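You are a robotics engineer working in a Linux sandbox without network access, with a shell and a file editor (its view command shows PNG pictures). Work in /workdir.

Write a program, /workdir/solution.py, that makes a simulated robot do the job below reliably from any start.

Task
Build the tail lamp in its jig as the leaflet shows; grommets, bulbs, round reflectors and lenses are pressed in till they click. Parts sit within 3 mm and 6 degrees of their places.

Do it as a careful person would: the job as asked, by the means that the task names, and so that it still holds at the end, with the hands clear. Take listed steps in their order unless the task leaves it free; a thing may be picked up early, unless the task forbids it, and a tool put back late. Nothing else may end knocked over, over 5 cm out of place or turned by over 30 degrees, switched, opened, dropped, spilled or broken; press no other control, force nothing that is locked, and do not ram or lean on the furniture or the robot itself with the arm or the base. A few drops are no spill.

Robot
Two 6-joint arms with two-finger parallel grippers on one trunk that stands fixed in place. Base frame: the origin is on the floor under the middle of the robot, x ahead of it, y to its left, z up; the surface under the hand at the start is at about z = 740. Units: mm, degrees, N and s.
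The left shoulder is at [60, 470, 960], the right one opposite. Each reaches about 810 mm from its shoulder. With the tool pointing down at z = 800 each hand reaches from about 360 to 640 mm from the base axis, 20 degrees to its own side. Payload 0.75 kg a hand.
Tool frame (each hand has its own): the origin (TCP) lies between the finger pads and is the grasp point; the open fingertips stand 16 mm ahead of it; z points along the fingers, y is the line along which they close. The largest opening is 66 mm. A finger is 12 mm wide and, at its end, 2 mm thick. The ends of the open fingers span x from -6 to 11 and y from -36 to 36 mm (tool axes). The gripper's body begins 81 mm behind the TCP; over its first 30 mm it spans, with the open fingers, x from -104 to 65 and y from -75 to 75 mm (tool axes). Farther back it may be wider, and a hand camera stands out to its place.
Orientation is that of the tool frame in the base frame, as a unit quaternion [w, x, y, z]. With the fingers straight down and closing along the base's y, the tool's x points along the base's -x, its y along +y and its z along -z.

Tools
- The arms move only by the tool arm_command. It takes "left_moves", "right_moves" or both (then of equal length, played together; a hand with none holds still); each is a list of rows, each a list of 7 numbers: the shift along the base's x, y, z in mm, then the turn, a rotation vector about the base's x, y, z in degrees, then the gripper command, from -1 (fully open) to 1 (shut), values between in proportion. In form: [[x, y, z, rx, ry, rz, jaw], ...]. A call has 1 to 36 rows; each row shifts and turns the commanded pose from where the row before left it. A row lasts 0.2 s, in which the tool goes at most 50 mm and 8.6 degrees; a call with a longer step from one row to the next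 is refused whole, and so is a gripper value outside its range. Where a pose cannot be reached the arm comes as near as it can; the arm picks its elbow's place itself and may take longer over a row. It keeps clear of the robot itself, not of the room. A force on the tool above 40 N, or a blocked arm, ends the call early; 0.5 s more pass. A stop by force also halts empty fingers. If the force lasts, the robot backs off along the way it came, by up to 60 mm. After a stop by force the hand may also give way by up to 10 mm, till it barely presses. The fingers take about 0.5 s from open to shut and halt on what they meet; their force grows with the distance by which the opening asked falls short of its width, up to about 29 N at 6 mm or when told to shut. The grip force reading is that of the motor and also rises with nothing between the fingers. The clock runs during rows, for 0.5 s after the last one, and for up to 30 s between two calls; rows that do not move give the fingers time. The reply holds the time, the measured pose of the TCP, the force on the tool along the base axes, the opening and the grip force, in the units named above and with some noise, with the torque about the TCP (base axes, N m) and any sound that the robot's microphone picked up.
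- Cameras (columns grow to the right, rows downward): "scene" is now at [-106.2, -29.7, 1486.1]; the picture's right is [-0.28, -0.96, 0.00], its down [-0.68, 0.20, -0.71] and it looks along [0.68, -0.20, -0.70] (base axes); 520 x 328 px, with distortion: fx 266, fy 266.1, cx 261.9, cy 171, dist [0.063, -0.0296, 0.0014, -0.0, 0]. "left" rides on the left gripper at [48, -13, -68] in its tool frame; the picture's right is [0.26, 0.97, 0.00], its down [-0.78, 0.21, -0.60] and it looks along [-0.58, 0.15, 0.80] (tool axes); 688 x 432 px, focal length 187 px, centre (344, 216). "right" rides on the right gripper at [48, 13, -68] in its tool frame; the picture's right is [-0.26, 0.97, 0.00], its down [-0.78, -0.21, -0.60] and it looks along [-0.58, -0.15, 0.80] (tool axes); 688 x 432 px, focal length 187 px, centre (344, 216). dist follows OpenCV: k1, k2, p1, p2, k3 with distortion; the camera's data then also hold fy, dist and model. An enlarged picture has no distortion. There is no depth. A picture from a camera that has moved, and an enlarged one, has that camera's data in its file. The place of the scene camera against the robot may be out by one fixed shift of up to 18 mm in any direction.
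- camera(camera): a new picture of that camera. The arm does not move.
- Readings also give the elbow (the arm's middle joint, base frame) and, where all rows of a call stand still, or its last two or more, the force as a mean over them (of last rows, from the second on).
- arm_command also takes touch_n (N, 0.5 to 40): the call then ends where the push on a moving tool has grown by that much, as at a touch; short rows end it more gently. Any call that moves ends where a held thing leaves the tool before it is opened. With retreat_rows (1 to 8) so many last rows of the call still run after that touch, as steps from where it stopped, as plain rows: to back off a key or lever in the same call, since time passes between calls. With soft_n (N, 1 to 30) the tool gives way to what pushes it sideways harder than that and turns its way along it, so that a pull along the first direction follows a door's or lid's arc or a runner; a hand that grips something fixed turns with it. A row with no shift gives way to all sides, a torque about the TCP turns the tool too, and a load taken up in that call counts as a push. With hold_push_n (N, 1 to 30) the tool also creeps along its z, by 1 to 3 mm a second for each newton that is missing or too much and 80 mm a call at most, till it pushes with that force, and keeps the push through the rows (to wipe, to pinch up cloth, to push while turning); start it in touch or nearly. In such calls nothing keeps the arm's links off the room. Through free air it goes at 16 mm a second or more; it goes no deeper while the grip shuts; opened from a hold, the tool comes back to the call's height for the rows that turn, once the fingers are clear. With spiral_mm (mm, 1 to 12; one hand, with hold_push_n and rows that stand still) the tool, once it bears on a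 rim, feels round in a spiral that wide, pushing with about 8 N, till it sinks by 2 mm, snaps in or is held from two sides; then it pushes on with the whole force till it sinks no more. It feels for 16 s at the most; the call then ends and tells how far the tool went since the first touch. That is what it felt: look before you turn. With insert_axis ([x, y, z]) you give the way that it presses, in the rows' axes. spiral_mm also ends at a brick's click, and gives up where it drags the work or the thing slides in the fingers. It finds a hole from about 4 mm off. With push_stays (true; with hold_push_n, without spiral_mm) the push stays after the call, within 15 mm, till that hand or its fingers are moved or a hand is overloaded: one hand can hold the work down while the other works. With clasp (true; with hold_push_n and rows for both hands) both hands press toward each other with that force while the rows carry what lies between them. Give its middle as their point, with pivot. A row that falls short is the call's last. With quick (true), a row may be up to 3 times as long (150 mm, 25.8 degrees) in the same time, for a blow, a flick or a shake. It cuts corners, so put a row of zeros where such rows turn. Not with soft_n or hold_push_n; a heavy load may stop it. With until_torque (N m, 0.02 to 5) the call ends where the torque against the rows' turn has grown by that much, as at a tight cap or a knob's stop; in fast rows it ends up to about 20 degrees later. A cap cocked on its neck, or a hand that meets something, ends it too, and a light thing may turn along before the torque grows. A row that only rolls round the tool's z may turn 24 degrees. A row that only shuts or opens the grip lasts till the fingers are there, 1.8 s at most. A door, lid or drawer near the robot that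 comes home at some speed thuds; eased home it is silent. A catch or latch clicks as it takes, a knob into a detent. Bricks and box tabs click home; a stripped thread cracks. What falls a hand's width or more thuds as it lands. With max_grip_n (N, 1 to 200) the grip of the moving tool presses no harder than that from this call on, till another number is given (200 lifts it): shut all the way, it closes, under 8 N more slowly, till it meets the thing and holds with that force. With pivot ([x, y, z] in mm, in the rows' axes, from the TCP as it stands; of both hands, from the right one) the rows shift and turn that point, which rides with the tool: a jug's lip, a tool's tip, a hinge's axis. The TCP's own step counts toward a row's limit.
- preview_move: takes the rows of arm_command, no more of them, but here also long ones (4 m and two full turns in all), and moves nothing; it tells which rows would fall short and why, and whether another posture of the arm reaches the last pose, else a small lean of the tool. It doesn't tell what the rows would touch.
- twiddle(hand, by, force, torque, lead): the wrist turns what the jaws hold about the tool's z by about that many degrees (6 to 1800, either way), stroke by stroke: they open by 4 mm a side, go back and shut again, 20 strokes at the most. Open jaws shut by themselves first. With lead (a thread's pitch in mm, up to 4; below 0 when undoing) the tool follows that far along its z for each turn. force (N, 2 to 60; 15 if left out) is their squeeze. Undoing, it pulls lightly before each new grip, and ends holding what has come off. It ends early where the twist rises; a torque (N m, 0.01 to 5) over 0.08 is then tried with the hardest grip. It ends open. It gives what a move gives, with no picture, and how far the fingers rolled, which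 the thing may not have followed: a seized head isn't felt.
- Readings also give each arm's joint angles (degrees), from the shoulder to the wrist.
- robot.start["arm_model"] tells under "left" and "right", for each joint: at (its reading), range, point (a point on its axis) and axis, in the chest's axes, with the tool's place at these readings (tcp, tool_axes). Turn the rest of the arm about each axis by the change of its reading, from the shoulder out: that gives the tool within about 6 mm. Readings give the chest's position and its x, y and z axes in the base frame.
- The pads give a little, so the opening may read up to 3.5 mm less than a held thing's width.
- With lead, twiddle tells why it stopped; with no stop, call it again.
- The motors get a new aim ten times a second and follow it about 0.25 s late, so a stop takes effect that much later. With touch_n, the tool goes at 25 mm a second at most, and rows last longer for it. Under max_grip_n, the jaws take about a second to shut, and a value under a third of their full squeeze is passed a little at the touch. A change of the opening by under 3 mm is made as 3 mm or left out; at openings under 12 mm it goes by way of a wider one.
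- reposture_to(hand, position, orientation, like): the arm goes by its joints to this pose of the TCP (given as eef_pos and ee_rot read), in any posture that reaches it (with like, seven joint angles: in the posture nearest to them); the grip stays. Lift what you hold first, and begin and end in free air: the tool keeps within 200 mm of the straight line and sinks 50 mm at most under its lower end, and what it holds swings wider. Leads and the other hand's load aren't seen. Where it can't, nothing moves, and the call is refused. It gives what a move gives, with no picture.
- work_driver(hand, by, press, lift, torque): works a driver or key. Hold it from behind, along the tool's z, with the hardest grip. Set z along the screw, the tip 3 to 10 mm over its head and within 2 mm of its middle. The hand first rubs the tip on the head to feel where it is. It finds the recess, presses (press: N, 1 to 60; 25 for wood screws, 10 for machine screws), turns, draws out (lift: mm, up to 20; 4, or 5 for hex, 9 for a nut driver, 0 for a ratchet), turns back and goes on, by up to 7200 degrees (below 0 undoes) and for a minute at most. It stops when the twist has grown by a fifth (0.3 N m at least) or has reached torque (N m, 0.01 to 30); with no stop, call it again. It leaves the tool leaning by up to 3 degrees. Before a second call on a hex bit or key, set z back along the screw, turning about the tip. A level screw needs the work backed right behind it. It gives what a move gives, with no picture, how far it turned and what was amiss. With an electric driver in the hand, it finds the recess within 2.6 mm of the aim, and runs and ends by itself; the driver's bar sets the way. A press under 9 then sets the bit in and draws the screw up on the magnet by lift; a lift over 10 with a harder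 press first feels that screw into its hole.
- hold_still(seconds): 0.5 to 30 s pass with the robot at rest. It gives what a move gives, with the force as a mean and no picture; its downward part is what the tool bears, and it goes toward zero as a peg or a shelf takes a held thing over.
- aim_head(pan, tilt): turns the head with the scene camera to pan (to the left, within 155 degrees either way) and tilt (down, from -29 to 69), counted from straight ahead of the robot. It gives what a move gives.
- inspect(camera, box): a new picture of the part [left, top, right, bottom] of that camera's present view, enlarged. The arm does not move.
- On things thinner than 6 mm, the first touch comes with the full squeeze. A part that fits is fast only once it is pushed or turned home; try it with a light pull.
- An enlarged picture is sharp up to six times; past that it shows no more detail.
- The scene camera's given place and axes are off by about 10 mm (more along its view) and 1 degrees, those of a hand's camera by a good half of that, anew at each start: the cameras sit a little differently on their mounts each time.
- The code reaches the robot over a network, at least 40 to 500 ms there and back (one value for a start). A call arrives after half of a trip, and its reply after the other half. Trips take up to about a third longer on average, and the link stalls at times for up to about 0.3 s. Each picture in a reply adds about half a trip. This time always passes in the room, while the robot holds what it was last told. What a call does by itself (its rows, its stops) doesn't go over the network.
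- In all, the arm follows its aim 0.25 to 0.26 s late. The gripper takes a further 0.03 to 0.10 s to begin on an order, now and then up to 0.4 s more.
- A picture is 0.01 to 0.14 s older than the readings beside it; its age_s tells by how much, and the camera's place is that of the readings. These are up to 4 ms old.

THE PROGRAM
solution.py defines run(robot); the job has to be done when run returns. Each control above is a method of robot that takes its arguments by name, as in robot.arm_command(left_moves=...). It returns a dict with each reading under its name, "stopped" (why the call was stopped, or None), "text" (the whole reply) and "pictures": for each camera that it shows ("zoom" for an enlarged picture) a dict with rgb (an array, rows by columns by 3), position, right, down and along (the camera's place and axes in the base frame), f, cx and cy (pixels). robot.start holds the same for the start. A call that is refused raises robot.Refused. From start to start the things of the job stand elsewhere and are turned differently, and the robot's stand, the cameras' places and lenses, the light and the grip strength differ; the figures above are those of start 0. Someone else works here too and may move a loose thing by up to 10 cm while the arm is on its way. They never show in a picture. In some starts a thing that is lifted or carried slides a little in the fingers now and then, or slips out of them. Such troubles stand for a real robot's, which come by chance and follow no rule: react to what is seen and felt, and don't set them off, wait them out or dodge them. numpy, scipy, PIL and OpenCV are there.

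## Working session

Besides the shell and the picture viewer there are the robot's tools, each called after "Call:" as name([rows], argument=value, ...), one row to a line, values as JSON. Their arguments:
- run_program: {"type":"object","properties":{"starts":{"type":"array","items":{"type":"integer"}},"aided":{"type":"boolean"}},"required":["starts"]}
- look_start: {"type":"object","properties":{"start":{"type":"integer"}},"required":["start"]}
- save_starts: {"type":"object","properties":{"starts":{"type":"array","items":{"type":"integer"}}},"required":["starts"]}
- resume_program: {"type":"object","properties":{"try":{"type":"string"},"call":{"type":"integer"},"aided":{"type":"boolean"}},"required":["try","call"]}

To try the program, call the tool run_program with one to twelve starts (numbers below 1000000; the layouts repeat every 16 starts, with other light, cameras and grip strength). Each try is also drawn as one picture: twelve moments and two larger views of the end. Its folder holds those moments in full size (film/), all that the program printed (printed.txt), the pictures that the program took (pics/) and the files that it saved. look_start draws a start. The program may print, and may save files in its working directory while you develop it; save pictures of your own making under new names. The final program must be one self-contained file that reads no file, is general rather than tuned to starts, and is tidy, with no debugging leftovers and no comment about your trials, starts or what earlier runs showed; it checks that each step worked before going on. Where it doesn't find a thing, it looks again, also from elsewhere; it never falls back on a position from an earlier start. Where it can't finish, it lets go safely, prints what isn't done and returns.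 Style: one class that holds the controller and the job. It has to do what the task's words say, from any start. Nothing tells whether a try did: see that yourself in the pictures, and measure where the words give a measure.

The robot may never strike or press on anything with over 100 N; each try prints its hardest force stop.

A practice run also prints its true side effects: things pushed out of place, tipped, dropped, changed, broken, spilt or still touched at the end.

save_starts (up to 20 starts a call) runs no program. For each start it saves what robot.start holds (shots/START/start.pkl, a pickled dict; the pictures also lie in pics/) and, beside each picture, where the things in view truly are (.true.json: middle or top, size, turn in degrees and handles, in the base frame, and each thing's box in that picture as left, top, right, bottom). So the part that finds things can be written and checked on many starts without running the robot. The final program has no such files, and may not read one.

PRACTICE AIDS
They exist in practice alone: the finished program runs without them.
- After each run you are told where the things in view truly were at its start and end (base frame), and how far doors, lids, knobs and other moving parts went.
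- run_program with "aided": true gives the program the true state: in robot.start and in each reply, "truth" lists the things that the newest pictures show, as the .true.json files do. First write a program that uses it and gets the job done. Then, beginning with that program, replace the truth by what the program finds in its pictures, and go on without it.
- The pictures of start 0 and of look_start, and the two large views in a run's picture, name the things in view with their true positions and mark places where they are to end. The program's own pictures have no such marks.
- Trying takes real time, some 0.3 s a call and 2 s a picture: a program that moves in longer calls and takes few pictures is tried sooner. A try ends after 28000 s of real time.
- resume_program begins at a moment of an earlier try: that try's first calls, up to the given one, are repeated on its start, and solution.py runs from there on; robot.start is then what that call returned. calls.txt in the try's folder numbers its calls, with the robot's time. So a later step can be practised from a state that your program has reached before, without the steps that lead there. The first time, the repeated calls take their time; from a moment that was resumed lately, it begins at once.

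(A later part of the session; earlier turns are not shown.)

```bash
cd /workdir && cat src/e_move* src/f_plan*
```

```text
    # ------------------------------------------------------------ moving

    def tool(self, arm):
        return self.world(arm.tool)

    def pinch(self, arm):
        return apply(self.tool(arm), PINCH)

    def opening(self, arm):
        return self.reply[arm.hand + '_opening']

    def joints_for(self, arm, T):
        """The joint readings at which the tool truly is at T."""
        joints = inverse(arm.hand, inv(arm.links.parent.T) @ T @ inv(arm.tool.T))
        return joints - self.error_terms(joints - arm.links.errors[:6]) @ arm.links.errors

    def command(self, arm, aims, rest=0, **options):
        """Sends an arm through joint aims, one row each where that is slow enough; tells whether it got through."""
        rows, jaw = [], float(np.clip(1 - arm.jaw / 33, -1, 1))
        for joints in aims:
            T = forward(arm.hand, joints)
            step = np.r_[T[:3, 3] - arm.aim[:3, 3], rotvec(T @ inv(arm.aim))]
            parts = int(max(norm(step[:3]) / 48, norm(step[3:]) / 8.4)) + 1
            rows += [[*(step / parts).tolist(), jaw]] * parts
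            arm.aim = T
        rows += [[0, 0, 0, 0, 0, 0, jaw]] * rest
        for first in range(0, len(rows), 36):
            self.reply = self.robot.arm_command(**{arm.hand + '_moves': rows[first:first + 36]}, **options)
            self.follow(arm, self.reading(arm.hand))
            heard = str(self.reply.get('heard'))
            self.clicks += heard.count('click') + heard.count('snap') - heard.count('pop')
            if self.reply['stopped']:
                in_air = 'left the tool' in self.reply['stopped']
                arm.aim = forward(arm.hand, self.balance(arm.links.joints)) if in_air else self.reading(arm.hand)
                arm.astray = True
                return False
            if any('out of reach' in key for key in self.reply):
                arm.astray = True
                raise Setback(f'the {arm.hand} hand fell short of its place')
        return True

    def balance(self, joints):
        """The aim under which the joints stay at these readings."""
        return joints - DROOP - self.error_terms(joints)[:, 6:] @ SAG

    def trace(self, arm, path, rest=1):
        """Moves the tool through true poses, aiming each joint ahead by what its friction will hold back."""
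        route = np.array([arm.links.joints] + [self.joints_for(arm, T) for T in path])
        ahead = (4 * np.diff(route, axis=0)).clip(-FRICTION, FRICTION)
        if not self.command(arm, [self.balance(q) + lead for q, lead in zip(route[1:], ahead)], rest):
            raise Setback(f'the {arm.hand} arm was stopped: {self.reply["stopped"]}')
        return arm.links.joints - route[-1]

    def glide(self, arm, T, speed=10, rest=1):
        """A straight move at `speed` mm a row."""
        start = self.tool(arm)
        step = gap(start, T)
        rows = int(max(norm(step[:3]) / speed, norm(step[3:]) / 6)) + 1
        return self.trace(arm, [nudge(start, step * (k + 1) / rows) for k in range(rows)], rest)

    def settle(self, arm, T, within, tries, point=PINCH, weights=(1, 1, 0.5)):
        """Moves through free air to T and corrects until a point of the tool is that near, by weights along its axes."""
        for _ in range(tries):
            trust = 0.3 if norm(gap(self.tool(arm), T)[:3]) < 12 else 0.15
            self.glide(arm, T)
            error, miss = gap(T, self.tool(arm)), apply(self.tool(arm), point) - apply(T, point)
            if arm.astray and norm(self.reply[arm.hand + '_ft_force']) < 8:
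                arm.aim = nudge(arm.aim, min(trust + 0.04 * norm(miss), 0.8) * error.clip(-12, 12))
            else:
                arm.aim = nudge(arm.aim, trust * error.clip(-4, 4))
            if norm(miss @ T[:3, :3] * weights) < within:
                break
        return miss

    def grip(self, arm, opening, force=200):
        arm.jaw = min(opening, 66)
        if not self.command(arm, [], 3, max_grip_n=force):
            self.command(arm, [], 3)

    def travel(self, arm, goal, opening=None):
        """Goes up, across and down to a pose, high enough for the hand and its load to clear everything."""
        for other in self.arms.values():
            if other is not arm and not other.parked:
                self.park(other)
        arm.parked = False
        self.cross(arm, goal, opening)

    def park(self, arm):
        self.cross(arm, pose(PARK[arm.hand]) @ turn(y=180))
        if arm.astray:  # a move that was stopped or fell short has shifted the robot's aim
            arm.aim, arm.astray = forward(arm.hand, self.balance(arm.links.joints)), False
        arm.parked = True

    def cross(self, arm, goal, opening=None):
        start, relief = self.tool(arm), cv2.dilate(self.relief(arm.held)[0], np.ones((41, 41), 'u1'))
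        first, last = inverse(arm.hand, start), inverse(arm.hand, goal)
        way = gap(start, goal)
        rows = int(max(norm(way[:3]) / 34, norm(way[3:]) / 7, abs(last - first).max() / 9)) + 1
        path = [forward(arm.hand, q) for q in np.linspace(first, last, 2 * rows + 1)]
        path = [shift(*-leeway(T, self.wall).clip(-99, 0)) @ T for T in path]
        points = np.vstack([*hand_points(self.opening(arm)), hand_points(opening or self.opening(arm))[0]]
                           + ([apply(arm.held.T, arm.held.model.points)] if arm.held else []))
        cruise = max(T[2, 3] + (sample(relief.T, P[:, :2] - GRID) - P[:, 2]).max() + 17
                     for T in path for P in [apply(T, points)])
        path = [shift(z=max(min(cruise, BENCH + 230) - T[2, 3], 0)) @ T for T in path[::2]]
        rise, fall = path[0][2, 3] - start[2, 3], path[-1][2, 3] - goal[2, 3]
        path = path[:1] * (2 if rise > 5 else 0) + path[1:] + path[-1:] * int(fall > 10)
        arm.jaw = opening or arm.jaw
        self.trace(arm, path + [shift(z=z) @ goal for z in np.linspace(fall, 0, int(np.ceil(fall / 20)) + 1)[1:]])

    def push(self, arm, T, force, rows=3):
        """Pushes with about that force (a vector) while the tool, in touch, is kept at T."""
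        joints = self.joints_for(arm, T)
        load = torques(arm.hand, joints, force) / STIFFNESS
        slip = (4 * (self.joints_for(arm, pose(2 * unit(force)) @ T) - arm.links.joints)).clip(-FRICTION, FRICTION)
        start, end = inverse(arm.hand, arm.aim), self.balance(joints) + load + slip
        end[1:3] = min(end[1], 68), max(end[2], 25)
        return self.command(arm, np.linspace(start, end, rows + 1)[1:], 1)

    def ease(self, arm):
        """Takes the push off, so that nothing springs when the fingers open."""
        self.command(arm, [self.balance(arm.links.joints)], 1)

    # ------------------------------------------------------------ planning

    def relief(self, *but):
        """Height maps of all that stands on the bench, each grown by one of the margins."""
        height = np.full(GRID_SIZE, BENCH, 'f4')
        quads = np.concatenate([np.zeros((0, 4, 3))] + [
            apply(W, solid.quads[solid.normals @ W[2, :3] > 0.15])
            for thing in self.known(*but) for W in [self.world(thing)] for solid in thing.model.shape])
        corners, tops = ((quads[..., 1::-1] - GRID[::-1]) * 8).round().astype('i4'), quads[..., 2].max(1)
        for k in np.argsort(tops):
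            cv2.fillConvexPoly(height, corners[k], tops[k], shift=3)
        height = np.maximum(height, BENCH + self.clutter)
        return [cv2.dilate(height, disc(margin)) + margin for margin in MARGINS]

    @staticmethod
    def crowding(relief, tools, opening):
        """How near to things the hand comes at each of these poses: 0 when clear, infinite when it touches."""
        cost = np.zeros(len(tools))
        fingers, body = hand_points(opening)
        for points, levels in ((fingers, zip(relief, (0, 0, 0, 0), (np.inf, 2, 0.7, 0.2))),
                               (body, zip(relief[-1:] * 3, (0, 6, 15), (np.inf, 1, 0.3)))):
            P = points @ tools[:, :3, :3].transpose(0, 2, 1) + tools[:, None, :3, 3]
            for height, room, price in levels:
                cost[(P[..., 2] - sample(height.T, P[..., :2] - GRID) < room).any(1)] += price
        return cost

    def reach_costs(self, tools):
        """For each hand, how awkward it is to come down on each of these tool poses."""
        slant, roll = 180 - lean(tools), np.degrees(np.arcsin(abs(tools[:, 2, 1]).clip(0, 1)))
        costs = np.full((2, len(tools)), np.inf)
        for row, hand in zip(costs, HANDS):
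            span = norm(tools[:, :3, 3] - LINKS[5][2] * tools[:, :3, 2] - SHOULDER[hand], axis=1)
            fair = np.flatnonzero((slant < 65) & (roll < 46) & (span < 600))
            if len(fair):
                row[fair] = (np.maximum(*(strain(hand, shift(z=z) @ tools[fair], self.wall) for z in (0, 30)))
                             + (slant[fair] / 45) ** 4 + (roll[fair] / 20) ** 2)
        return costs

    def pose_costs(self, relief, tools, opening, touch=np.inf):
        costs = self.reach_costs(tools)
        fair = np.flatnonzero(np.isfinite(costs).any(0))
        costs[:, fair] += self.crowding(relief, tools[fair], min(opening, 66)).clip(0, touch)
        return costs

    def place_costs(self, relief, name, W):
        """The cost of having a part at W, for each hand, each likeness of the part and each grasp."""
        G = self.grasps[name]
        costs = np.zeros((2, *G.poses.shape[:2]))
        for width in set(G.widths):
            tools = W @ G.poses[:, G.widths == width]
            costs[..., G.widths == width] = self.pose_costs(relief, tools.reshape(-1, 4, 4), width + 8).reshape(
                2, *tools.shape[:2])
        return costs + G.levers / 2

    def fitting_costs(self, name):
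        """Fitting is surest with the hand nearly upright; a bulb's base shows best end on, with a little tilt."""
        G, bulb = self.grasps[name], name.endswith('bulb')
        tilts = (G.tilts - (15 if bulb else 5)) / 34
        return tilts ** 2 + tilts ** 6 + 1.5 * bulb * np.sin(np.radians(G.azimuths)) ** 2

    def resting_places(self, relief, part, tilts):
        """Poses on free, flat spots where a part can be put down at these tilts in order to take it anew."""
        model, height, places = KINDS[part.name], relief[0], []
        flat = (cv2.dilate(height, disc(1)) - cv2.erode(height, disc(1)) < 1) & (height < BENCH + 11)
        room = cv2.distanceTransform(flat * self.bench * (1 - self.lane), cv2.DIST_L2, 3)
        spots = 8 * np.argwhere(room[::8, ::8] > np.ptp(model.points[:, 1]) / 2 + 8)
        reach = np.array([norm(spots + GRID - SHOULDER[hand][:2], axis=1) for hand in HANDS])
        far = norm(spots + GRID - self.middle(part)[:2], axis=1)
        wishes = np.array([reach.max(0)] + [abs(reach[k] - ideal) + 0.3 * far for k in (0, 1) for ideal in (380, 480)])
        rolled = bearing(self.world(part)[2, 1::-1]) + np.array([-30, 0, 30])
        for tilt in tilts if len(spots) else ():
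            for spin in rolled if tilt and model.symmetry else [0]:
                R = turn(x=tilt) @ turn(z=spin) @ pose(-model.centre)
                sole = footprint(apply(R, model.points))
                for yaw in range(0, 360 if tilt else 360 // (model.symmetry or 360), 15 if model.radius > 40 else 30):
                    clear = sample(room.T, spots[:, None] + apply(turn(z=yaw), sole)[:, :2]).min(1)
                    best = set((wishes - 2 * clear.clip(0, 55) + 1e4 * (clear < 8)).argmin(1))
                    places += [shift(*spots[k] + GRID, height[tuple(spots[k])] - sole[0, 2]) @ turn(z=yaw) @ R
                               for k in best if clear[k] >= 8]
        return places

    def plan(self, part, seats):
        """The first leg of the cheapest way to a seat: the arm, the grasp, and where to put the part down, if at all.

        With no seats given, the part is only to be put down elsewhere.
        """
        relief, name, G = self.relief(part), part.name, self.grasps[part.name]
        take = self.place_costs(relief, name, self.world(part))
        fits = np.array([self.place_costs(relief, name, self.world(seat)).min(1) for seat in seats]
                        or [take[:, 0] + np.inf]) + self.fitting_costs(name)
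        fits -= 1.1 * fits.min((1, 2), keepdims=True).clip(0, 20)  # the easy seats are kept for the awkward parts
        failures = np.array([sum(seat is tried for tried in part.tried) for seat in seats] or [0])
        fits = fits * 3 ** min(len(part.tried), 2) + 20 * (failures - failures.min())[:, None, None]
        onward, places = [fits.min(0)], [None]
        if (take.min(1) + onward[0]).min() > take.min() + REGRASP:
            places += self.resting_places(relief, part, HANDLING[name].stops)
        if len(places) > 1:
            shaky = [3 * (name.endswith('bulb') and lean(W) < 45) for W in places[1:]]
            stops = np.array([self.place_costs(relief, name, W).min(1) + risk for W, risk in zip(places[1:], shaky)])
            rest = onward[0] if seats else 0
            for _ in range(3):
                through = stops + REGRASP + (stops + rest).min((1, 2), keepdims=True)
                rest = np.minimum(rest, through.min(0))
            onward += list(through)
        total = np.array(onward) + take.min(1)
        place, hand, grasp = np.unravel_index(total.argmin(), total.shape)
        return Record(cost=total.min(), part=part, arm=self.arms[HANDS[hand]], width=G.widths[grasp],
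                      grasp=G.poses[take[hand, :, grasp].argmin(), grasp], stop=places[place],
                      seat=seats and seats[fits[:, hand, grasp].argmin()])

    def release_pose(self, arm, places):
        """The one of these places at which the hand best puts its part, and the likeness of the part for it."""
        options, relief = likenesses(arm.held.model), self.relief(arm.held)
        tools = (shift(z=1.5) @ np.array(places)[:, None] @ options @ inv(arm.held.T)).reshape(-1, 4, 4)
        costs = (self.pose_costs(relief, tools, arm.width + 6, 6)
                 + self.pose_costs(relief, shift(z=2.5) @ tools, arm.width + 6))[HANDS.index(arm.hand)]
        costs += norm(rotvec(inv(self.tool(arm)) @ tools), axis=1) / 180
        if np.isinf(costs.min()):
            raise Setback(f'the {arm.held.name} lies awkwardly in the fingers')
        place, like = divmod(costs.argmin(), len(options))
        return places[place], options[like]

    def effort(self, W):
        """For poses W of the jig: about what it costs to bring all the parts there from where they lie."""
        total = np.zeros(len(W))
        for name, G in self.grasps.items():
            seats, parts = [seat.T for seat in self.seats if seat.name == name], self.loose(name)
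            if seats and parts:
                usual = np.flatnonzero((G.tilts % 15 == 0) & (abs(G.tilts) < 50))[::3 if name.endswith('bulb') else 1]
                relief = self.relief(*parts)
                for T, part in zip(seats, parts * len(seats)):
                    take = self.place_costs(relief, name, self.world(part)).min(1)[:, usual].clip(0, 50)
                    take = (take - take.min()).clip(0, REGRASP * (2 + part.model.radius / 30))
                    tools = (W @ NEST @ T)[:, None, None] @ G.poses[::1 + len(G.poses) // 18, usual]
                    fit = self.reach_costs(tools.reshape(-1, 4, 4)).reshape(2, *tools.shape[:3]).min(2)
                    total += (take[:, None] + fit + self.fitting_costs(name)[usual]).min((0, 2)).clip(0, 40)
        return total

    def plan_slide(self):
        """Where to slide the jig so that both arms reach it well, by which grasp, and which parts are in its way."""
        small = [part for part in self.known() if part.model.radius < 40]
        start, relief, G = self.world(self.jig), self.relief(self.jig, *small), self.grasps['jig']
        room, overhang = (cv2.distanceTransform(mask.astype('u1'), cv2.DIST_L2, 3).T
                          for mask in (relief[0] < BENCH + 3, self.bench == 0))
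        sole, spots = footprint(self.jig.model.points), np.reshape([self.middle(part)[:2] for part in small], (-1, 1, 2))

        def moved(x, y, yaw):
            return shift(x, y) @ start @ turn(z=yaw)

        def track(step):
            return np.array([apply(moved(*share * step), sole)[:, :2] for share in np.linspace(0, 1, 7)])

        def in_way(step):
            distances = norm(spots - track(step)[::2].reshape(-1, 2), axis=2).min(1)
            return [part for part, distance in zip(small, distances) if step.any() and distance < part.model.radius + 5]

        def passable(step):
            cell = track(step) - GRID
            clear = sample(room, cell)
            least = np.minimum(clear[0] - 1, np.clip(clear[0].min() - 1, 4, 12))
            return (clear > least).all() and sample(overhang, cell[-1]).max() < 35

        steps = [step for step in np.mgrid[-180:21:15, -105:151:15, -30:31:6].reshape(3, -1).T if passable(step)]
        steps = np.array([(0, 0, 0)] + steps[::1 + len(steps) // 400])
        costs = (self.effort(np.array([moved(*step) for step in steps])) + norm(steps / (50, 50, 10), axis=1)
                 + [sample(overhang, track(step)[-1] - GRID).max() / 10 + REGRASP * len(in_way(step)) for step in steps])
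        take, holds = self.place_costs(self.relief(), 'jig', start), (start @ G.poses[0] @ pose(PINCH))[:, :3, 3]
        for k in np.argsort(costs)[:min((costs < costs[0] - SLIDE).sum(), 40)]:
            goal, across = moved(*steps[k]), np.cross(UP, unit(steps[k] * (1, 1, 0)))
            grips = ((take + self.place_costs(relief, 'jig', goal))[:, 0]
                     + abs((holds - self.middle(self.jig)) @ across) / 10  # a pull off its middle turns the jig
                     + [3 * abs(unit(holds - SHOULDER[hand]) @ across) for hand in HANDS])  # an arm is soft sideways
            if np.isfinite(grips.min()):
                hand, grasp = np.unravel_index(grips.argmin(), grips.shape)
                return Record(part=self.jig, arm=self.arms[HANDS[hand]], width=G.widths[grasp], grasp=G.poses[0, grasp],
                              goal=goal, in_way=in_way(steps[k]), track=track(steps[k]))
        return None
```

```bash
cd /workdir && cat src/g_job*
```

```text
    # ------------------------------------------------------------ looking round

    def survey(self):
        """Takes the hands out of the way and finds everything on the bench."""
        for arm in self.arms.values():
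            if not arm.parked:
                self.park(arm)
        if not self.head.aimed:
            self.reply = self.robot.aim_head(pan=0, tilt=52)
        tiles = [self.enlarge((u, v)) for v in (-0.135, 0.135) for u in (-0.57, -0.155, 0.26, 0.675)]
        if not self.head.aimed:
            self.head.T, self.head.aimed = self.camera_pose(tiles[0]), True
        self.take_stock(make_view(self.head, *stitch(tiles)))

    def viewpoints(self, arm, target, azimuth, distance, stances):
        """Tool poses, with their costs, that have the hand's camera that far from a point and looking at it.

        A stance is the tool's tilt with the slope at which the camera looks down.
        """
        relief, options = self.relief(), []
        for swing in (0, -30, 30, -60, 60, -100, 100, -140, 140):
            for tilt, slope in stances:
                heading = turn(z=azimuth + swing)
                eye = apply(pose(target) @ heading @ turn(y=slope), [-distance, 0, 0])
                T = pose(eye) @ heading @ turn(y=180 - tilt) @ pose(-arm.camera.T[:3, 3])
                while inverse(arm.hand, T)[2] < 42:
                    T[:2, 3] -= 10 * unit(T[:2, 3] - SHOULDER[arm.hand][:2])
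                askew = 1 - unit(apply(inv(T @ arm.camera.T), target))[2]
                cost = (strain(arm.hand, T, self.wall) + self.crowding(relief, shift(z=-10) @ T[None], 66)[0]
                        + (swing / 70) ** 2 + slope / 50 + norm(apply(T, arm.camera.T[:3, 3]) - eye) / 60
                        + 30 * max(askew - 0.15, 0))
                options += [(cost, T)] * int(np.isfinite(cost))
        return options

    def view_from(self, arm, options, opening=66):
        if not options:
            raise Setback(f'the {arm.hand} hand finds no place to look from')
        self.travel(arm, min(options, key=lambda option: option[0])[1], opening)

    def orient(self, view, *but):
        """Places a hand's picture by the large things that it shows."""
        eye = inv(self.world(view.camera))
        shown = [(len(outline(view, thing.model.shape, eye @ self.world(thing))[0]), thing)
                 for thing in self.known(*but) if thing.model.radius > 100 and thing.parent is not view.camera.parent]
        return [thing for count, thing in sorted(shown, key=lambda item: -item[0])[:2]
                if count > 100 and self.observe(view, thing)]

    def calibrate(self, arm):
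        """Learns where the hand's camera sits by the fingers, and the arm's errors by the things on the bench."""
        landmark = self.housing if arm.hand == 'left' else self.trays[0]
        for thing, swing, tilt, opening in ((self.jig, 0, 15, 66), (landmark, 30, 0, 24), (self.jig, -35, 30, 66),
                                            (landmark, -30, 25, 66), (self.jig, 40, 10, 66)):
            target = self.middle(thing if thing.found else self.jig)
            azimuth = bearing(target - SHOULDER[arm.hand]) + swing
            self.view_from(arm, self.viewpoints(arm, target, azimuth, 230, [(tilt, 50), (0, 70)]), opening)
            if swing in (0, 30):
                fingers = kind(finger_shape(self.opening(arm))[:2])
                view = self.look(arm, apply(self.tool(arm), [4, 0, 0]), 25 + opening / 4)
                fit = self.sighting(view, arm.tool, fingers)
                if fit.score > 0.35:
                    self.fuse(arm.camera, arm.tool, fit.T, fit.information)
            self.orient(self.look(arm))

    def scan(self, arm, point, radius):
        """An enlarged picture from a hand's camera, made ready for finding parts in it."""
        view = self.look(arm, point, radius)
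        view.colours, view.scale = colour_maps(view.rgb), view.f / apply(inv(self.world(arm.camera)), point)[2]
        view.workplace = 1 - silhouette(view, [(finger_shape(66), inv(arm.camera.T))], 4)
        return view

    def loose(self, name):
        return [part for part in self.known() if part.name == name and not part.seat]

    def seek(self, name):
        """Looks for a missing part with the head camera, then from above with the hands' cameras."""
        self.survey()
        spots = [np.array([x, y, BENCH]) for x in (370, 520, 670) for y in range(-550, 551, 220)]
        home = self.middle(self.tray(name))
        for spot in sorted(spots, key=lambda point: norm(point - home)):
            if self.loose(name):
                return
            arm = self.arms['left' if spot[1] > 0 else 'right']
            self.view_from(arm, self.viewpoints(arm, spot, bearing(spot - SHOULDER[arm.hand]), 300, [(5, 75), (15, 60)]))
            self.orient(self.look(arm))
            self.find(self.scan(arm, spot, 105 + KINDS[name].radius), name, 0.42)
        if not self.loose(name):
            self.mirages.clear()
            raise Setback(f'no {name} is to be seen')

    def examine(self, arm, part, azimuth):
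        """Looks at a loose part from the side to find just how it lies; an odd pose needs a second view to agree."""
        centre, model, options, best = self.middle(part), part.model, [], 0
        for cost, T in self.viewpoints(arm, centre, azimuth, 165 + model.radius / 2, [(20, 42), (5, 50), (5, 65)]):
            eye = inv(T @ arm.camera.T)
            points = apply(eye @ self.world(part), model.points[::7])
            covered = hidden(points, [(thing.model.shape, eye @ self.world(thing)) for thing in self.known(part)])
            masked = hidden(1.5 * points - 0.5 * points.mean(0), [(finger_shape(66), inv(arm.camera.T))])
            options.append((cost + 4 * covered.mean() + 8 * masked.mean(), T))
        for _ in range(3):
            self.view_from(arm, options)
            options = [(cost - min(norm(gap(T, self.tool(arm))), 110) / 40, T) for cost, T in options]
            view = self.scan(arm, self.middle(part), model.radius + 25)
            self.orient(view, part)
            if model.radius > 40 and not best and lean(self.world(part)) < 4 and not self.on_lamp(part):
                self.loosen(part, [3, 3, 0, 0, 0, 2])
                if self.observe(view, part, 0.5 if part is self.housing else 0.6, [6, 6, 2, 2, 2, 6]):
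                    return
            T, fit = self.relative(arm.camera, part)[0], Record(merit=-9)
            for pixel in project(view, apply(T, model.shape[0].centre)), *self.candidates(view, part.name, 2, part):
                if fit.merit < 0.5:
                    fit = max(fit, self.recognise(view, part, pixel), key=lambda option: option.merit)
            known = self.judge(view, part, self.world(part), self.blockers(view, part, T))
            if best and known.merit > fit.merit - 0.08 and self.observe(view, part, 0.35, [1, 1, 4, 4, 4, 4]):
                return self.respin(view, part)
            upright = max(lean(fit.world), lean(self.world(part))) < 8
            fit = max(fit, known, key=lambda option: option.merit)
            if fit.score > 0.35 and fit.merit > max(best - 0.25, 0.3):
                best = max(best, fit.merit)
                self.adopt(view, part, fit)
                if upright and fit.score > 0.5 and fit.rough < 2:
                    return
        if best < 0.5:
            self.miss(part)

    def miss(self, thing):
        self.mirages.append((thing.name, self.middle(thing)))
        thing.found = False
        raise Setback(f'the {thing.name} is not where it was seen')

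    # ------------------------------------------------------------ handling

    def holds(self, arm):
        return -5.7 < self.opening(arm) - arm.width < 3

    def seize(self, plan):
        """Comes down on a thing till the open fingers stand round it, and shuts them."""
        arm, thing = plan.arm, plan.part

        def above(height):
            T = self.world(thing) @ plan.grasp
            return pose(height * unit(UP - T[2, 1] * T[:3, 1])) @ T

        top = apply(self.world(thing), thing.model.points)[:, 2].max() - apply(above(0), PINCH)[2]
        self.travel(arm, above(top + 28), 66)
        self.loosen(thing, [0.5, 0.5, 0, 0, 0, 0.5])
        view = self.look(arm, self.middle(thing), thing.model.radius + 10)
        if not self.observe(view, thing, 0.35, [6, 6, 1.5 * (thing is not self.jig), 0, 0, 8]):
            self.miss(thing)
        hold = above(0)
        self.respin(view, thing)
        plan.grasp = inv(self.world(thing)) @ hold
        arm.jaw, arm.width = min(plan.width + 9, 66), plan.width
        for _ in range(2):
            self.settle(arm, above(top + 9), 2, 3)
            if norm(self.settle(arm, above(0), 1.4, 4, weights=(0.8, 1.4, 1))) < 4:
                return self.grip(arm, 0, 16 if thing.name == 'grommet' else 200)
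        raise Setback(f'the fingers did not get round the {thing.name}')

    def take(self, plan):
        """Grips a part and checks by their opening that the fingers have it; they centre it between them."""
        arm, part, hold = plan.arm, plan.part, apply(plan.grasp, PINCH)
        self.seize(plan)
        arm.held, arm.origin, part.votes = part, self.world(part), 0.6 * part.votes
        self.attach(part, arm.tool)
        if not self.holds(arm):
            raise Setback(f'the fingers did not close on the {part.name}')
        self.loosen(part, [0.7, 1.5, 0.5, 3, 2, 3], self.tool(arm) @ pose(PINCH))
        across = np.r_[part.T[1, :3], np.radians(np.cross(hold, part.T[1, :3]))] / 0.25
        self.fuse(arm.tool, part, shift(y=-0.15 - apply(part.T, hold)[1]) @ part.T, np.outer(across, across))

    def lift(self, arm, height=30):
        self.glide(arm, shift(z=height) @ self.tool(arm), rest=0)

    def let_go(self, arm, parent=None, height=38):
        """Opens the fingers a little and draws them up and away."""
        part, arm.held = arm.held, None
        part.model = KINDS[part.name]
        self.ease(arm)
        self.attach(part, parent)
        self.loosen(part, [1, 1, 2, 4, 4, 3])
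        self.grip(arm, max(arm.width, self.opening(arm)) + (3 if part.name.endswith('bulb') else 6))
        self.lift(arm, height)

    def sight(self, arm, seat=None):
        """Measures the held part and its seat, or else the things round it, in one picture."""
        part, pads = arm.held, self.tool(arm) @ pose(PINCH)
        if not self.holds(arm):
            raise Setback(f'the {part.name} has slipped out')
        if part.name == 'grommet':
            part.model = squashed(KINDS[part.name], part.T[1, :3], self.opening(arm) + 1.25)
        aim = (self.middle(part) + self.world(seat or part)[:3, 3]) / 2
        view = self.look(arm, aim, part.model.radius + 22)
        self.loosen(part, [0.3, 0.1, 0.3, 0.5, 2, 0.5], pads)
        if not any(self.observe(view, part, 0.3, [4 * k, 0.5, 4 * k, 3, 12 * k, 3], pads) for k in (1, 2.5)):
            raise Setback(f'the {part.name} has turned in the fingers')
        if seat:
            self.loosen(seat.parent, [0.3, 0.3, 0, 0, 0, 0.15])
            view.placed = self.observe(view, seat.parent, 0.3, [4, 4, 0.5, 0, 0, 2])
            if part is self.housing:
                overhead = self.glance(self.middle(part))
                view.placed |= self.observe(overhead, self.jig, 0.25)
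                self.observe(overhead, part, 0.25)
        else:
            self.orient(view)
        return view

    def put_down(self, arm, places):
        """Sets the held part down gently at the best of these places."""
        part, (W, like) = arm.held, self.release_pose(arm, places)

        def over(height):
            return shift(z=height) @ W @ like @ inv(part.T)

        self.travel(arm, over(22))
        with suppress(Setback):
            self.sight(arm)
        self.settle(arm, over(3), 2, 2)
        self.push(arm, over(0), -2 * UP)
        self.let_go(arm)

    def slide_jig(self, plan):
        """Grips the jig, bears half of its weight and draws it over the bench, as hard as it takes."""
        arm, pull, done = plan.arm, 0, 0
        self.seize(plan)
        start = self.world(self.jig)
        grasp, way = inv(start) @ self.tool(arm), gap(start, plan.goal)
        length = norm(way * (1, 1, 0, 0, 0, 2))

        def place():
            heading = turn(z=bearing(self.tool(arm)[:, 1]) - bearing(grasp[:, 1]))
            return shift(*(self.pinch(arm) - apply(heading @ grasp, PINCH))[:2], BENCH) @ heading

        for _ in range(45):
            if done > length - 4 or not self.holds(arm):
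                break
            force = pull * start[:3, :3] @ way[:3] / length + 15 * UP
            if not self.push(arm, nudge(start, way * min(1, (done + 8) / length)) @ grasp, force):
                break
            before, done = done, gap(start, place()) @ (way * (1, 1, 0, 0, 0, 4)) / length
            pull = np.clip(pull + 1.5 - (done - before) / 5, 0, 24)
        self.assume(self.jig, place(), [6, 6, 0.2, 0.05, 0.05, 4])
        self.ease(arm)
        self.grip(arm, plan.width + 14)
        self.lift(arm, 80)
        if not self.observe(self.look(arm), self.jig) or done < length - 20:
            raise Setback('the jig did not slide to its place')

    # ------------------------------------------------------------ fitting

    def offset(self, part, seat):
        """The shift of a part from its seat, and the least turn that would bring it there."""
        S, W = self.world(seat), self.world(part)
        D = inv(S) @ W
        angle = norm(rotvec(likenesses(part.model) @ D), axis=1).min() if part.model.symmetry else lean(D)
        return W[:3, 3] - S[:3, 3], angle

    def insert(self, arm, seat):
        """Feels the held part into its seat, trying round it and twisting where it meets the rim, and pushes it down."""
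        part, how, (_, like) = arm.held, HANDLING[seat.name], self.release_pose(arm, [self.world(seat)])
        twists = np.arange(5 if part.name.endswith('bulb') else 1 + bool(part.model.symmetry)) * 160 / part.model.radius

        def over(height, aside=(0, 0), twist=0):
            return shift(*aside, height) @ self.world(seat) @ turn(z=twist) @ like @ inv(part.T)

        def height():
            return self.offset(part, seat)[0][2]

        def enters(aside, twist):
            self.push(arm, over(height() - 1, aside, twist), -7 * UP)
            return self.clicks > 0 or height() < how.entry - 2.2

        self.travel(arm, over(how.entry + 22))
        view = self.sight(arm, seat)
        if not view.placed and len(part.tried) == 1:
            raise Setback(f'the {seat.parent.name} is not where it was seen')
        self.respin(view, part)
        like = self.release_pose(arm, [self.world(seat)])[1]
        if norm(rotvec(inv(over(0)) @ self.tool(arm))) > 25:
            self.travel(arm, over(how.entry + 22))
        for attempt, aside in enumerate(SEEK):
            if attempt % 2 == 0:
                self.settle(arm, over(how.entry + 6), 2, 2, part.T[:3, 3])
                self.sight(arm, seat)
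            self.settle(arm, over(how.entry + 3, aside), 1, 4, part.T[:3, 3])
            self.glide(arm, over(how.entry - 3, aside), 2.5)
            self.push(arm, over(height() - 1, aside), -4 * UP)
            twist = next((twist for twist in twists * (-1) ** attempt if enters(aside, twist)), None)
            if twist is None:
                self.ease(arm)
                continue
            if part.name.endswith('bulb'):
                part.T, twist = part.T @ turn(z=-twist), 0
            aside = self.offset(part, seat)[0][:2] / 2
            for force in range(10, 1 + (how.push if lean(self.tool(arm)) > 152 else min(how.push, 10)), 4):
                before = height()
                if self.clicks > 0 or not self.push(arm, over(before, aside, twist / 2), -force * UP):
                    break
                if not how.clicks and height() > before - 1:
                    break
            if self.clicks > 0:
                return
            self.ease(arm)
            self.sight(arm, seat)
            if height() < how.entry - 2.2 and self.is_started(part, seat):
                return
        raise Setback(f'the {part.name} does not go in')

    def press(self, part):
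        """Presses on a part's top with the fingertips, harder and harder till it clicks or is down."""
        how, top, clicks = HANDLING[part.name], apply(self.world(part), part.model.height * UP), self.clicks
        stances = [(turn(z=azimuth) @ turn(y=180 - tilt), np.array([4 + np.clip(tilt / 2, -5, 5), 0, 16]))
                   for azimuth in range(0, 360, 10) for tilt in range(-10, 46, 5)]
        tools = np.array([pose(top + 6 * UP) @ heading @ pose(-tip) for heading, tip in stances])
        costs = self.pose_costs(self.relief(part), tools, how.tips, 9) + ((180 - lean(tools)) / 15) ** 2
        costs += [norm(rotvec(inv(self.tool(arm)) @ tools), axis=1) / 60 + 4 * arm.parked for arm in self.arms.values()]
        hand, best = np.unravel_index(costs.argmin(), costs.shape)
        arm, (heading, tip) = self.arms[HANDS[hand]], stances[best]

        def over(z):
            return shift(*top[:2], z) @ heading @ pose(-tip)

        if np.isinf(costs.min()):
            raise Setback(f'no hand can press on the {part.name}')
        self.travel(arm, over(top[2] + 15), how.tips)
        self.grip(arm, how.tips)
        self.observe(self.look(arm, top, 60), self.housing)
        top = apply(self.world(part), part.model.height * UP)
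        self.settle(arm, over(top[2] + 5), 1.2, 4, tip)
        self.push(arm, over(top[2]), -4 * UP)
        for force in (10, 16, 22, 26, 30, 34) if clicks < how.clicks else (8, 12, 14):
            if self.clicks > clicks or not self.push(arm, over(apply(self.tool(arm), tip)[2]), -force * UP):
                break
        self.ease(arm)
        self.lift(arm, 25)
        return arm

    def is_started(self, part, seat):
        """Whether a part stands in its seat straight enough to be pressed home."""
        shifted, turned = self.offset(part, seat)
        depth = HANDLING[part.name].entry - shifted[2]
        return depth > 0 and norm(shifted[:2]) < (6 if depth > 4.5 else 3.2) and turned < 330 / part.model.radius

    def is_home(self, part, seat):
        shifted, turned = self.offset(part, seat)
        return norm(shifted) < 2.5 and turned < min(6, 250 / part.model.radius)

    def fit(self, arm, seat):
        """Puts the held part into its seat, presses it till it clicks and looks whether it is home."""
        part, how = arm.held, HANDLING[seat.name]
        self.clicks = min(self.clicks, 0) * (part.name == 'collar')  # a collar may have pulled its grommet loose
        part.tried.append(seat)
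        self.insert(arm, seat)
        self.let_go(arm, seat.parent, 30)
        try:
            for presses in range(3):
                view = self.look(arm, self.middle(part), part.model.radius + 30)
                self.observe(view, seat.parent, 0.3, [3, 3, 2, 1, 1, 2] * (seat.parent is self.housing))
                self.assume(part, seat.T, [0.5, 0.5, 3, 1.5, 1.5, 1], seat.parent)
                seen = self.observe(view, part, 0.3, [3, 3, 4, 10, 10, 3])
                if self.clicks >= how.clicks and (how.clicks or seen and self.is_home(part, seat)):
                    return self.record(part, seat)
                if presses == 2 or not (seen and how.tips and self.is_started(part, seat)):
                    raise Setback(f'the {part.name} is not home')
                arm = self.press(part)
        finally:
            if not part.seat:
                self.attach(part, None)

    def record(self, part, seat):
        """Notes a part as fitted; should the housing have left its place meanwhile, that is to be done again."""
        part.seat, seat.part, self.clicks, nest = seat, part, 0, self.seats[0]
        self.attach(part, seat.parent)
        if HANDLING[part.name].clicks:
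            self.assume(part, seat.T, np.full(6, 0.3), seat.parent)
        if norm(self.offset(self.housing, nest)[0]) > 4:
            self.housing.seat = nest.part = None
            self.attach(self.housing, None)

    # ------------------------------------------------------------ the job

    def handle(self, plan, seats):
        """Looks closely at a part, takes it, and fits it or puts it down elsewhere."""
        part, centre = plan.part, self.middle(plan.part)
        if np.isfinite(plan.cost):
            self.examine(plan.arm, part, bearing((self.world(part) @ plan.grasp)[:, 1]) - 90)
        else:
            hand = 'left' if centre[1] > 0 else 'right'
            self.examine(self.arms[hand], part, bearing(centre - SHOULDER[hand]))
        under = next((seat for seat in seats if norm(self.offset(part, seat)[0]) < 7), None)
        if under and (self.clicks > 0 if HANDLING[part.name].clicks else self.is_home(part, under)):
            return self.record(part, under)
        plan = self.plan(part, seats)
        if np.isinf(plan.cost):
            raise Setback(f'there is no way to take the {part.name}')
        self.take(plan)
        self.lift(plan.arm)
        if part.name.endswith('bulb'):
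            self.respin(self.sight(plan.arm), part)
        if plan.stop is None:
            self.fit(plan.arm, plan.seat)
        else:
            self.put_down(plan.arm, [plan.stop])

    def open_seats(self):
        """The empty seats of the leaflet's first unfinished step."""
        empty = [seat for seat in self.seats if not seat.part]
        return [seat for seat in empty if seat.name == empty[0].name]

    def advance(self):
        """Handles the part that is easiest to bring to one of the open seats."""
        seats = self.open_seats()
        if not self.loose(seats[0].name):
            self.seek(seats[0].name)
        plans = [self.plan(part, seats) for part in self.loose(seats[0].name)]
        self.handle(min(plans, key=lambda plan: plan.cost - 50 * self.on_lamp(plan.part)), seats)

    def clear_hands(self):
        """After a setback: sets down what a hand still holds and draws the hands up."""
        for arm in self.arms.values():
            part = arm.held
            if part and self.holds(arm) and self.clicks < 1:
                with suppress(Setback):
                    self.lift(arm)
                    rests = part.model.rests
                    tilts = {*HANDLING[part.name].stops, rests[abs(rests - lean(arm.origin)).argmin()]}
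                    self.put_down(arm, self.resting_places(self.relief(part), part, tilts) or [arm.origin])
            with suppress(Setback):
                if arm.held:
                    self.let_go(arm)
                    part.found = self.clicks > 0
                elif not arm.parked:
                    self.lift(arm)

    def persist(self, step, done, tries):
        """Repeats a step till it is done, with a fresh look after every setback; tells whether it got done."""
        look = False
        for _ in range(tries):
            if done():
                break
            try:
                if look:
                    self.survey()
                look = False
                step()
            except Setback as trouble:
                print(f'Trying again: {trouble}.')
                self.clear_hands()
                look = True
        return done()

    def prepare(self):
        """Finds the things and learns the arms' errors."""
        if not self.jig.found:
            self.survey()
        if not self.jig.found:
            raise Setback('the jig is not to be seen')
        for arm in self.arms.values():
            if not arm.calibrated:
                self.calibrate(arm)
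                arm.calibrated = True
        self.map_bench()

    def place_jig(self):
        """Brings the jig within easy reach of both arms, after moving what lies in its way."""
        plan = self.plan_slide()
        if not plan:
            self.jig_placed = True
        elif plan.in_way:
            cv2.fillConvexPoly(self.lane, cv2.convexHull((plan.track - GRID).reshape(-1, 2)[:, ::-1].astype('i4')), 1)
            self.lane = cv2.dilate(self.lane, disc(15))
            self.handle(self.plan(plan.in_way[0], []), [])
        else:
            self.slide_jig(plan)

    def build(self):
        """Goes through the leaflet's steps in their order."""
        if self.persist(self.prepare, lambda: all(arm.calibrated for arm in self.arms.values()), 4):
            self.persist(self.place_jig, lambda: self.jig_placed, 6)
            self.lane[:] = 0
            for count in range(len(self.seats)):
                if not self.persist(self.advance, lambda: sum(bool(seat.part) for seat in self.seats) > count, 12):
                    break
        for arm in self.arms.values():
            with suppress(Setback):
                if not arm.parked:
                    self.park(arm)
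        undone = [seat.name for seat in self.seats if not seat.part]
        print('Not fitted: ' + ', '.join(undone) if undone else 'The tail lamp is built.')


def run(robot):
    LampBuilder(robot).build()
```

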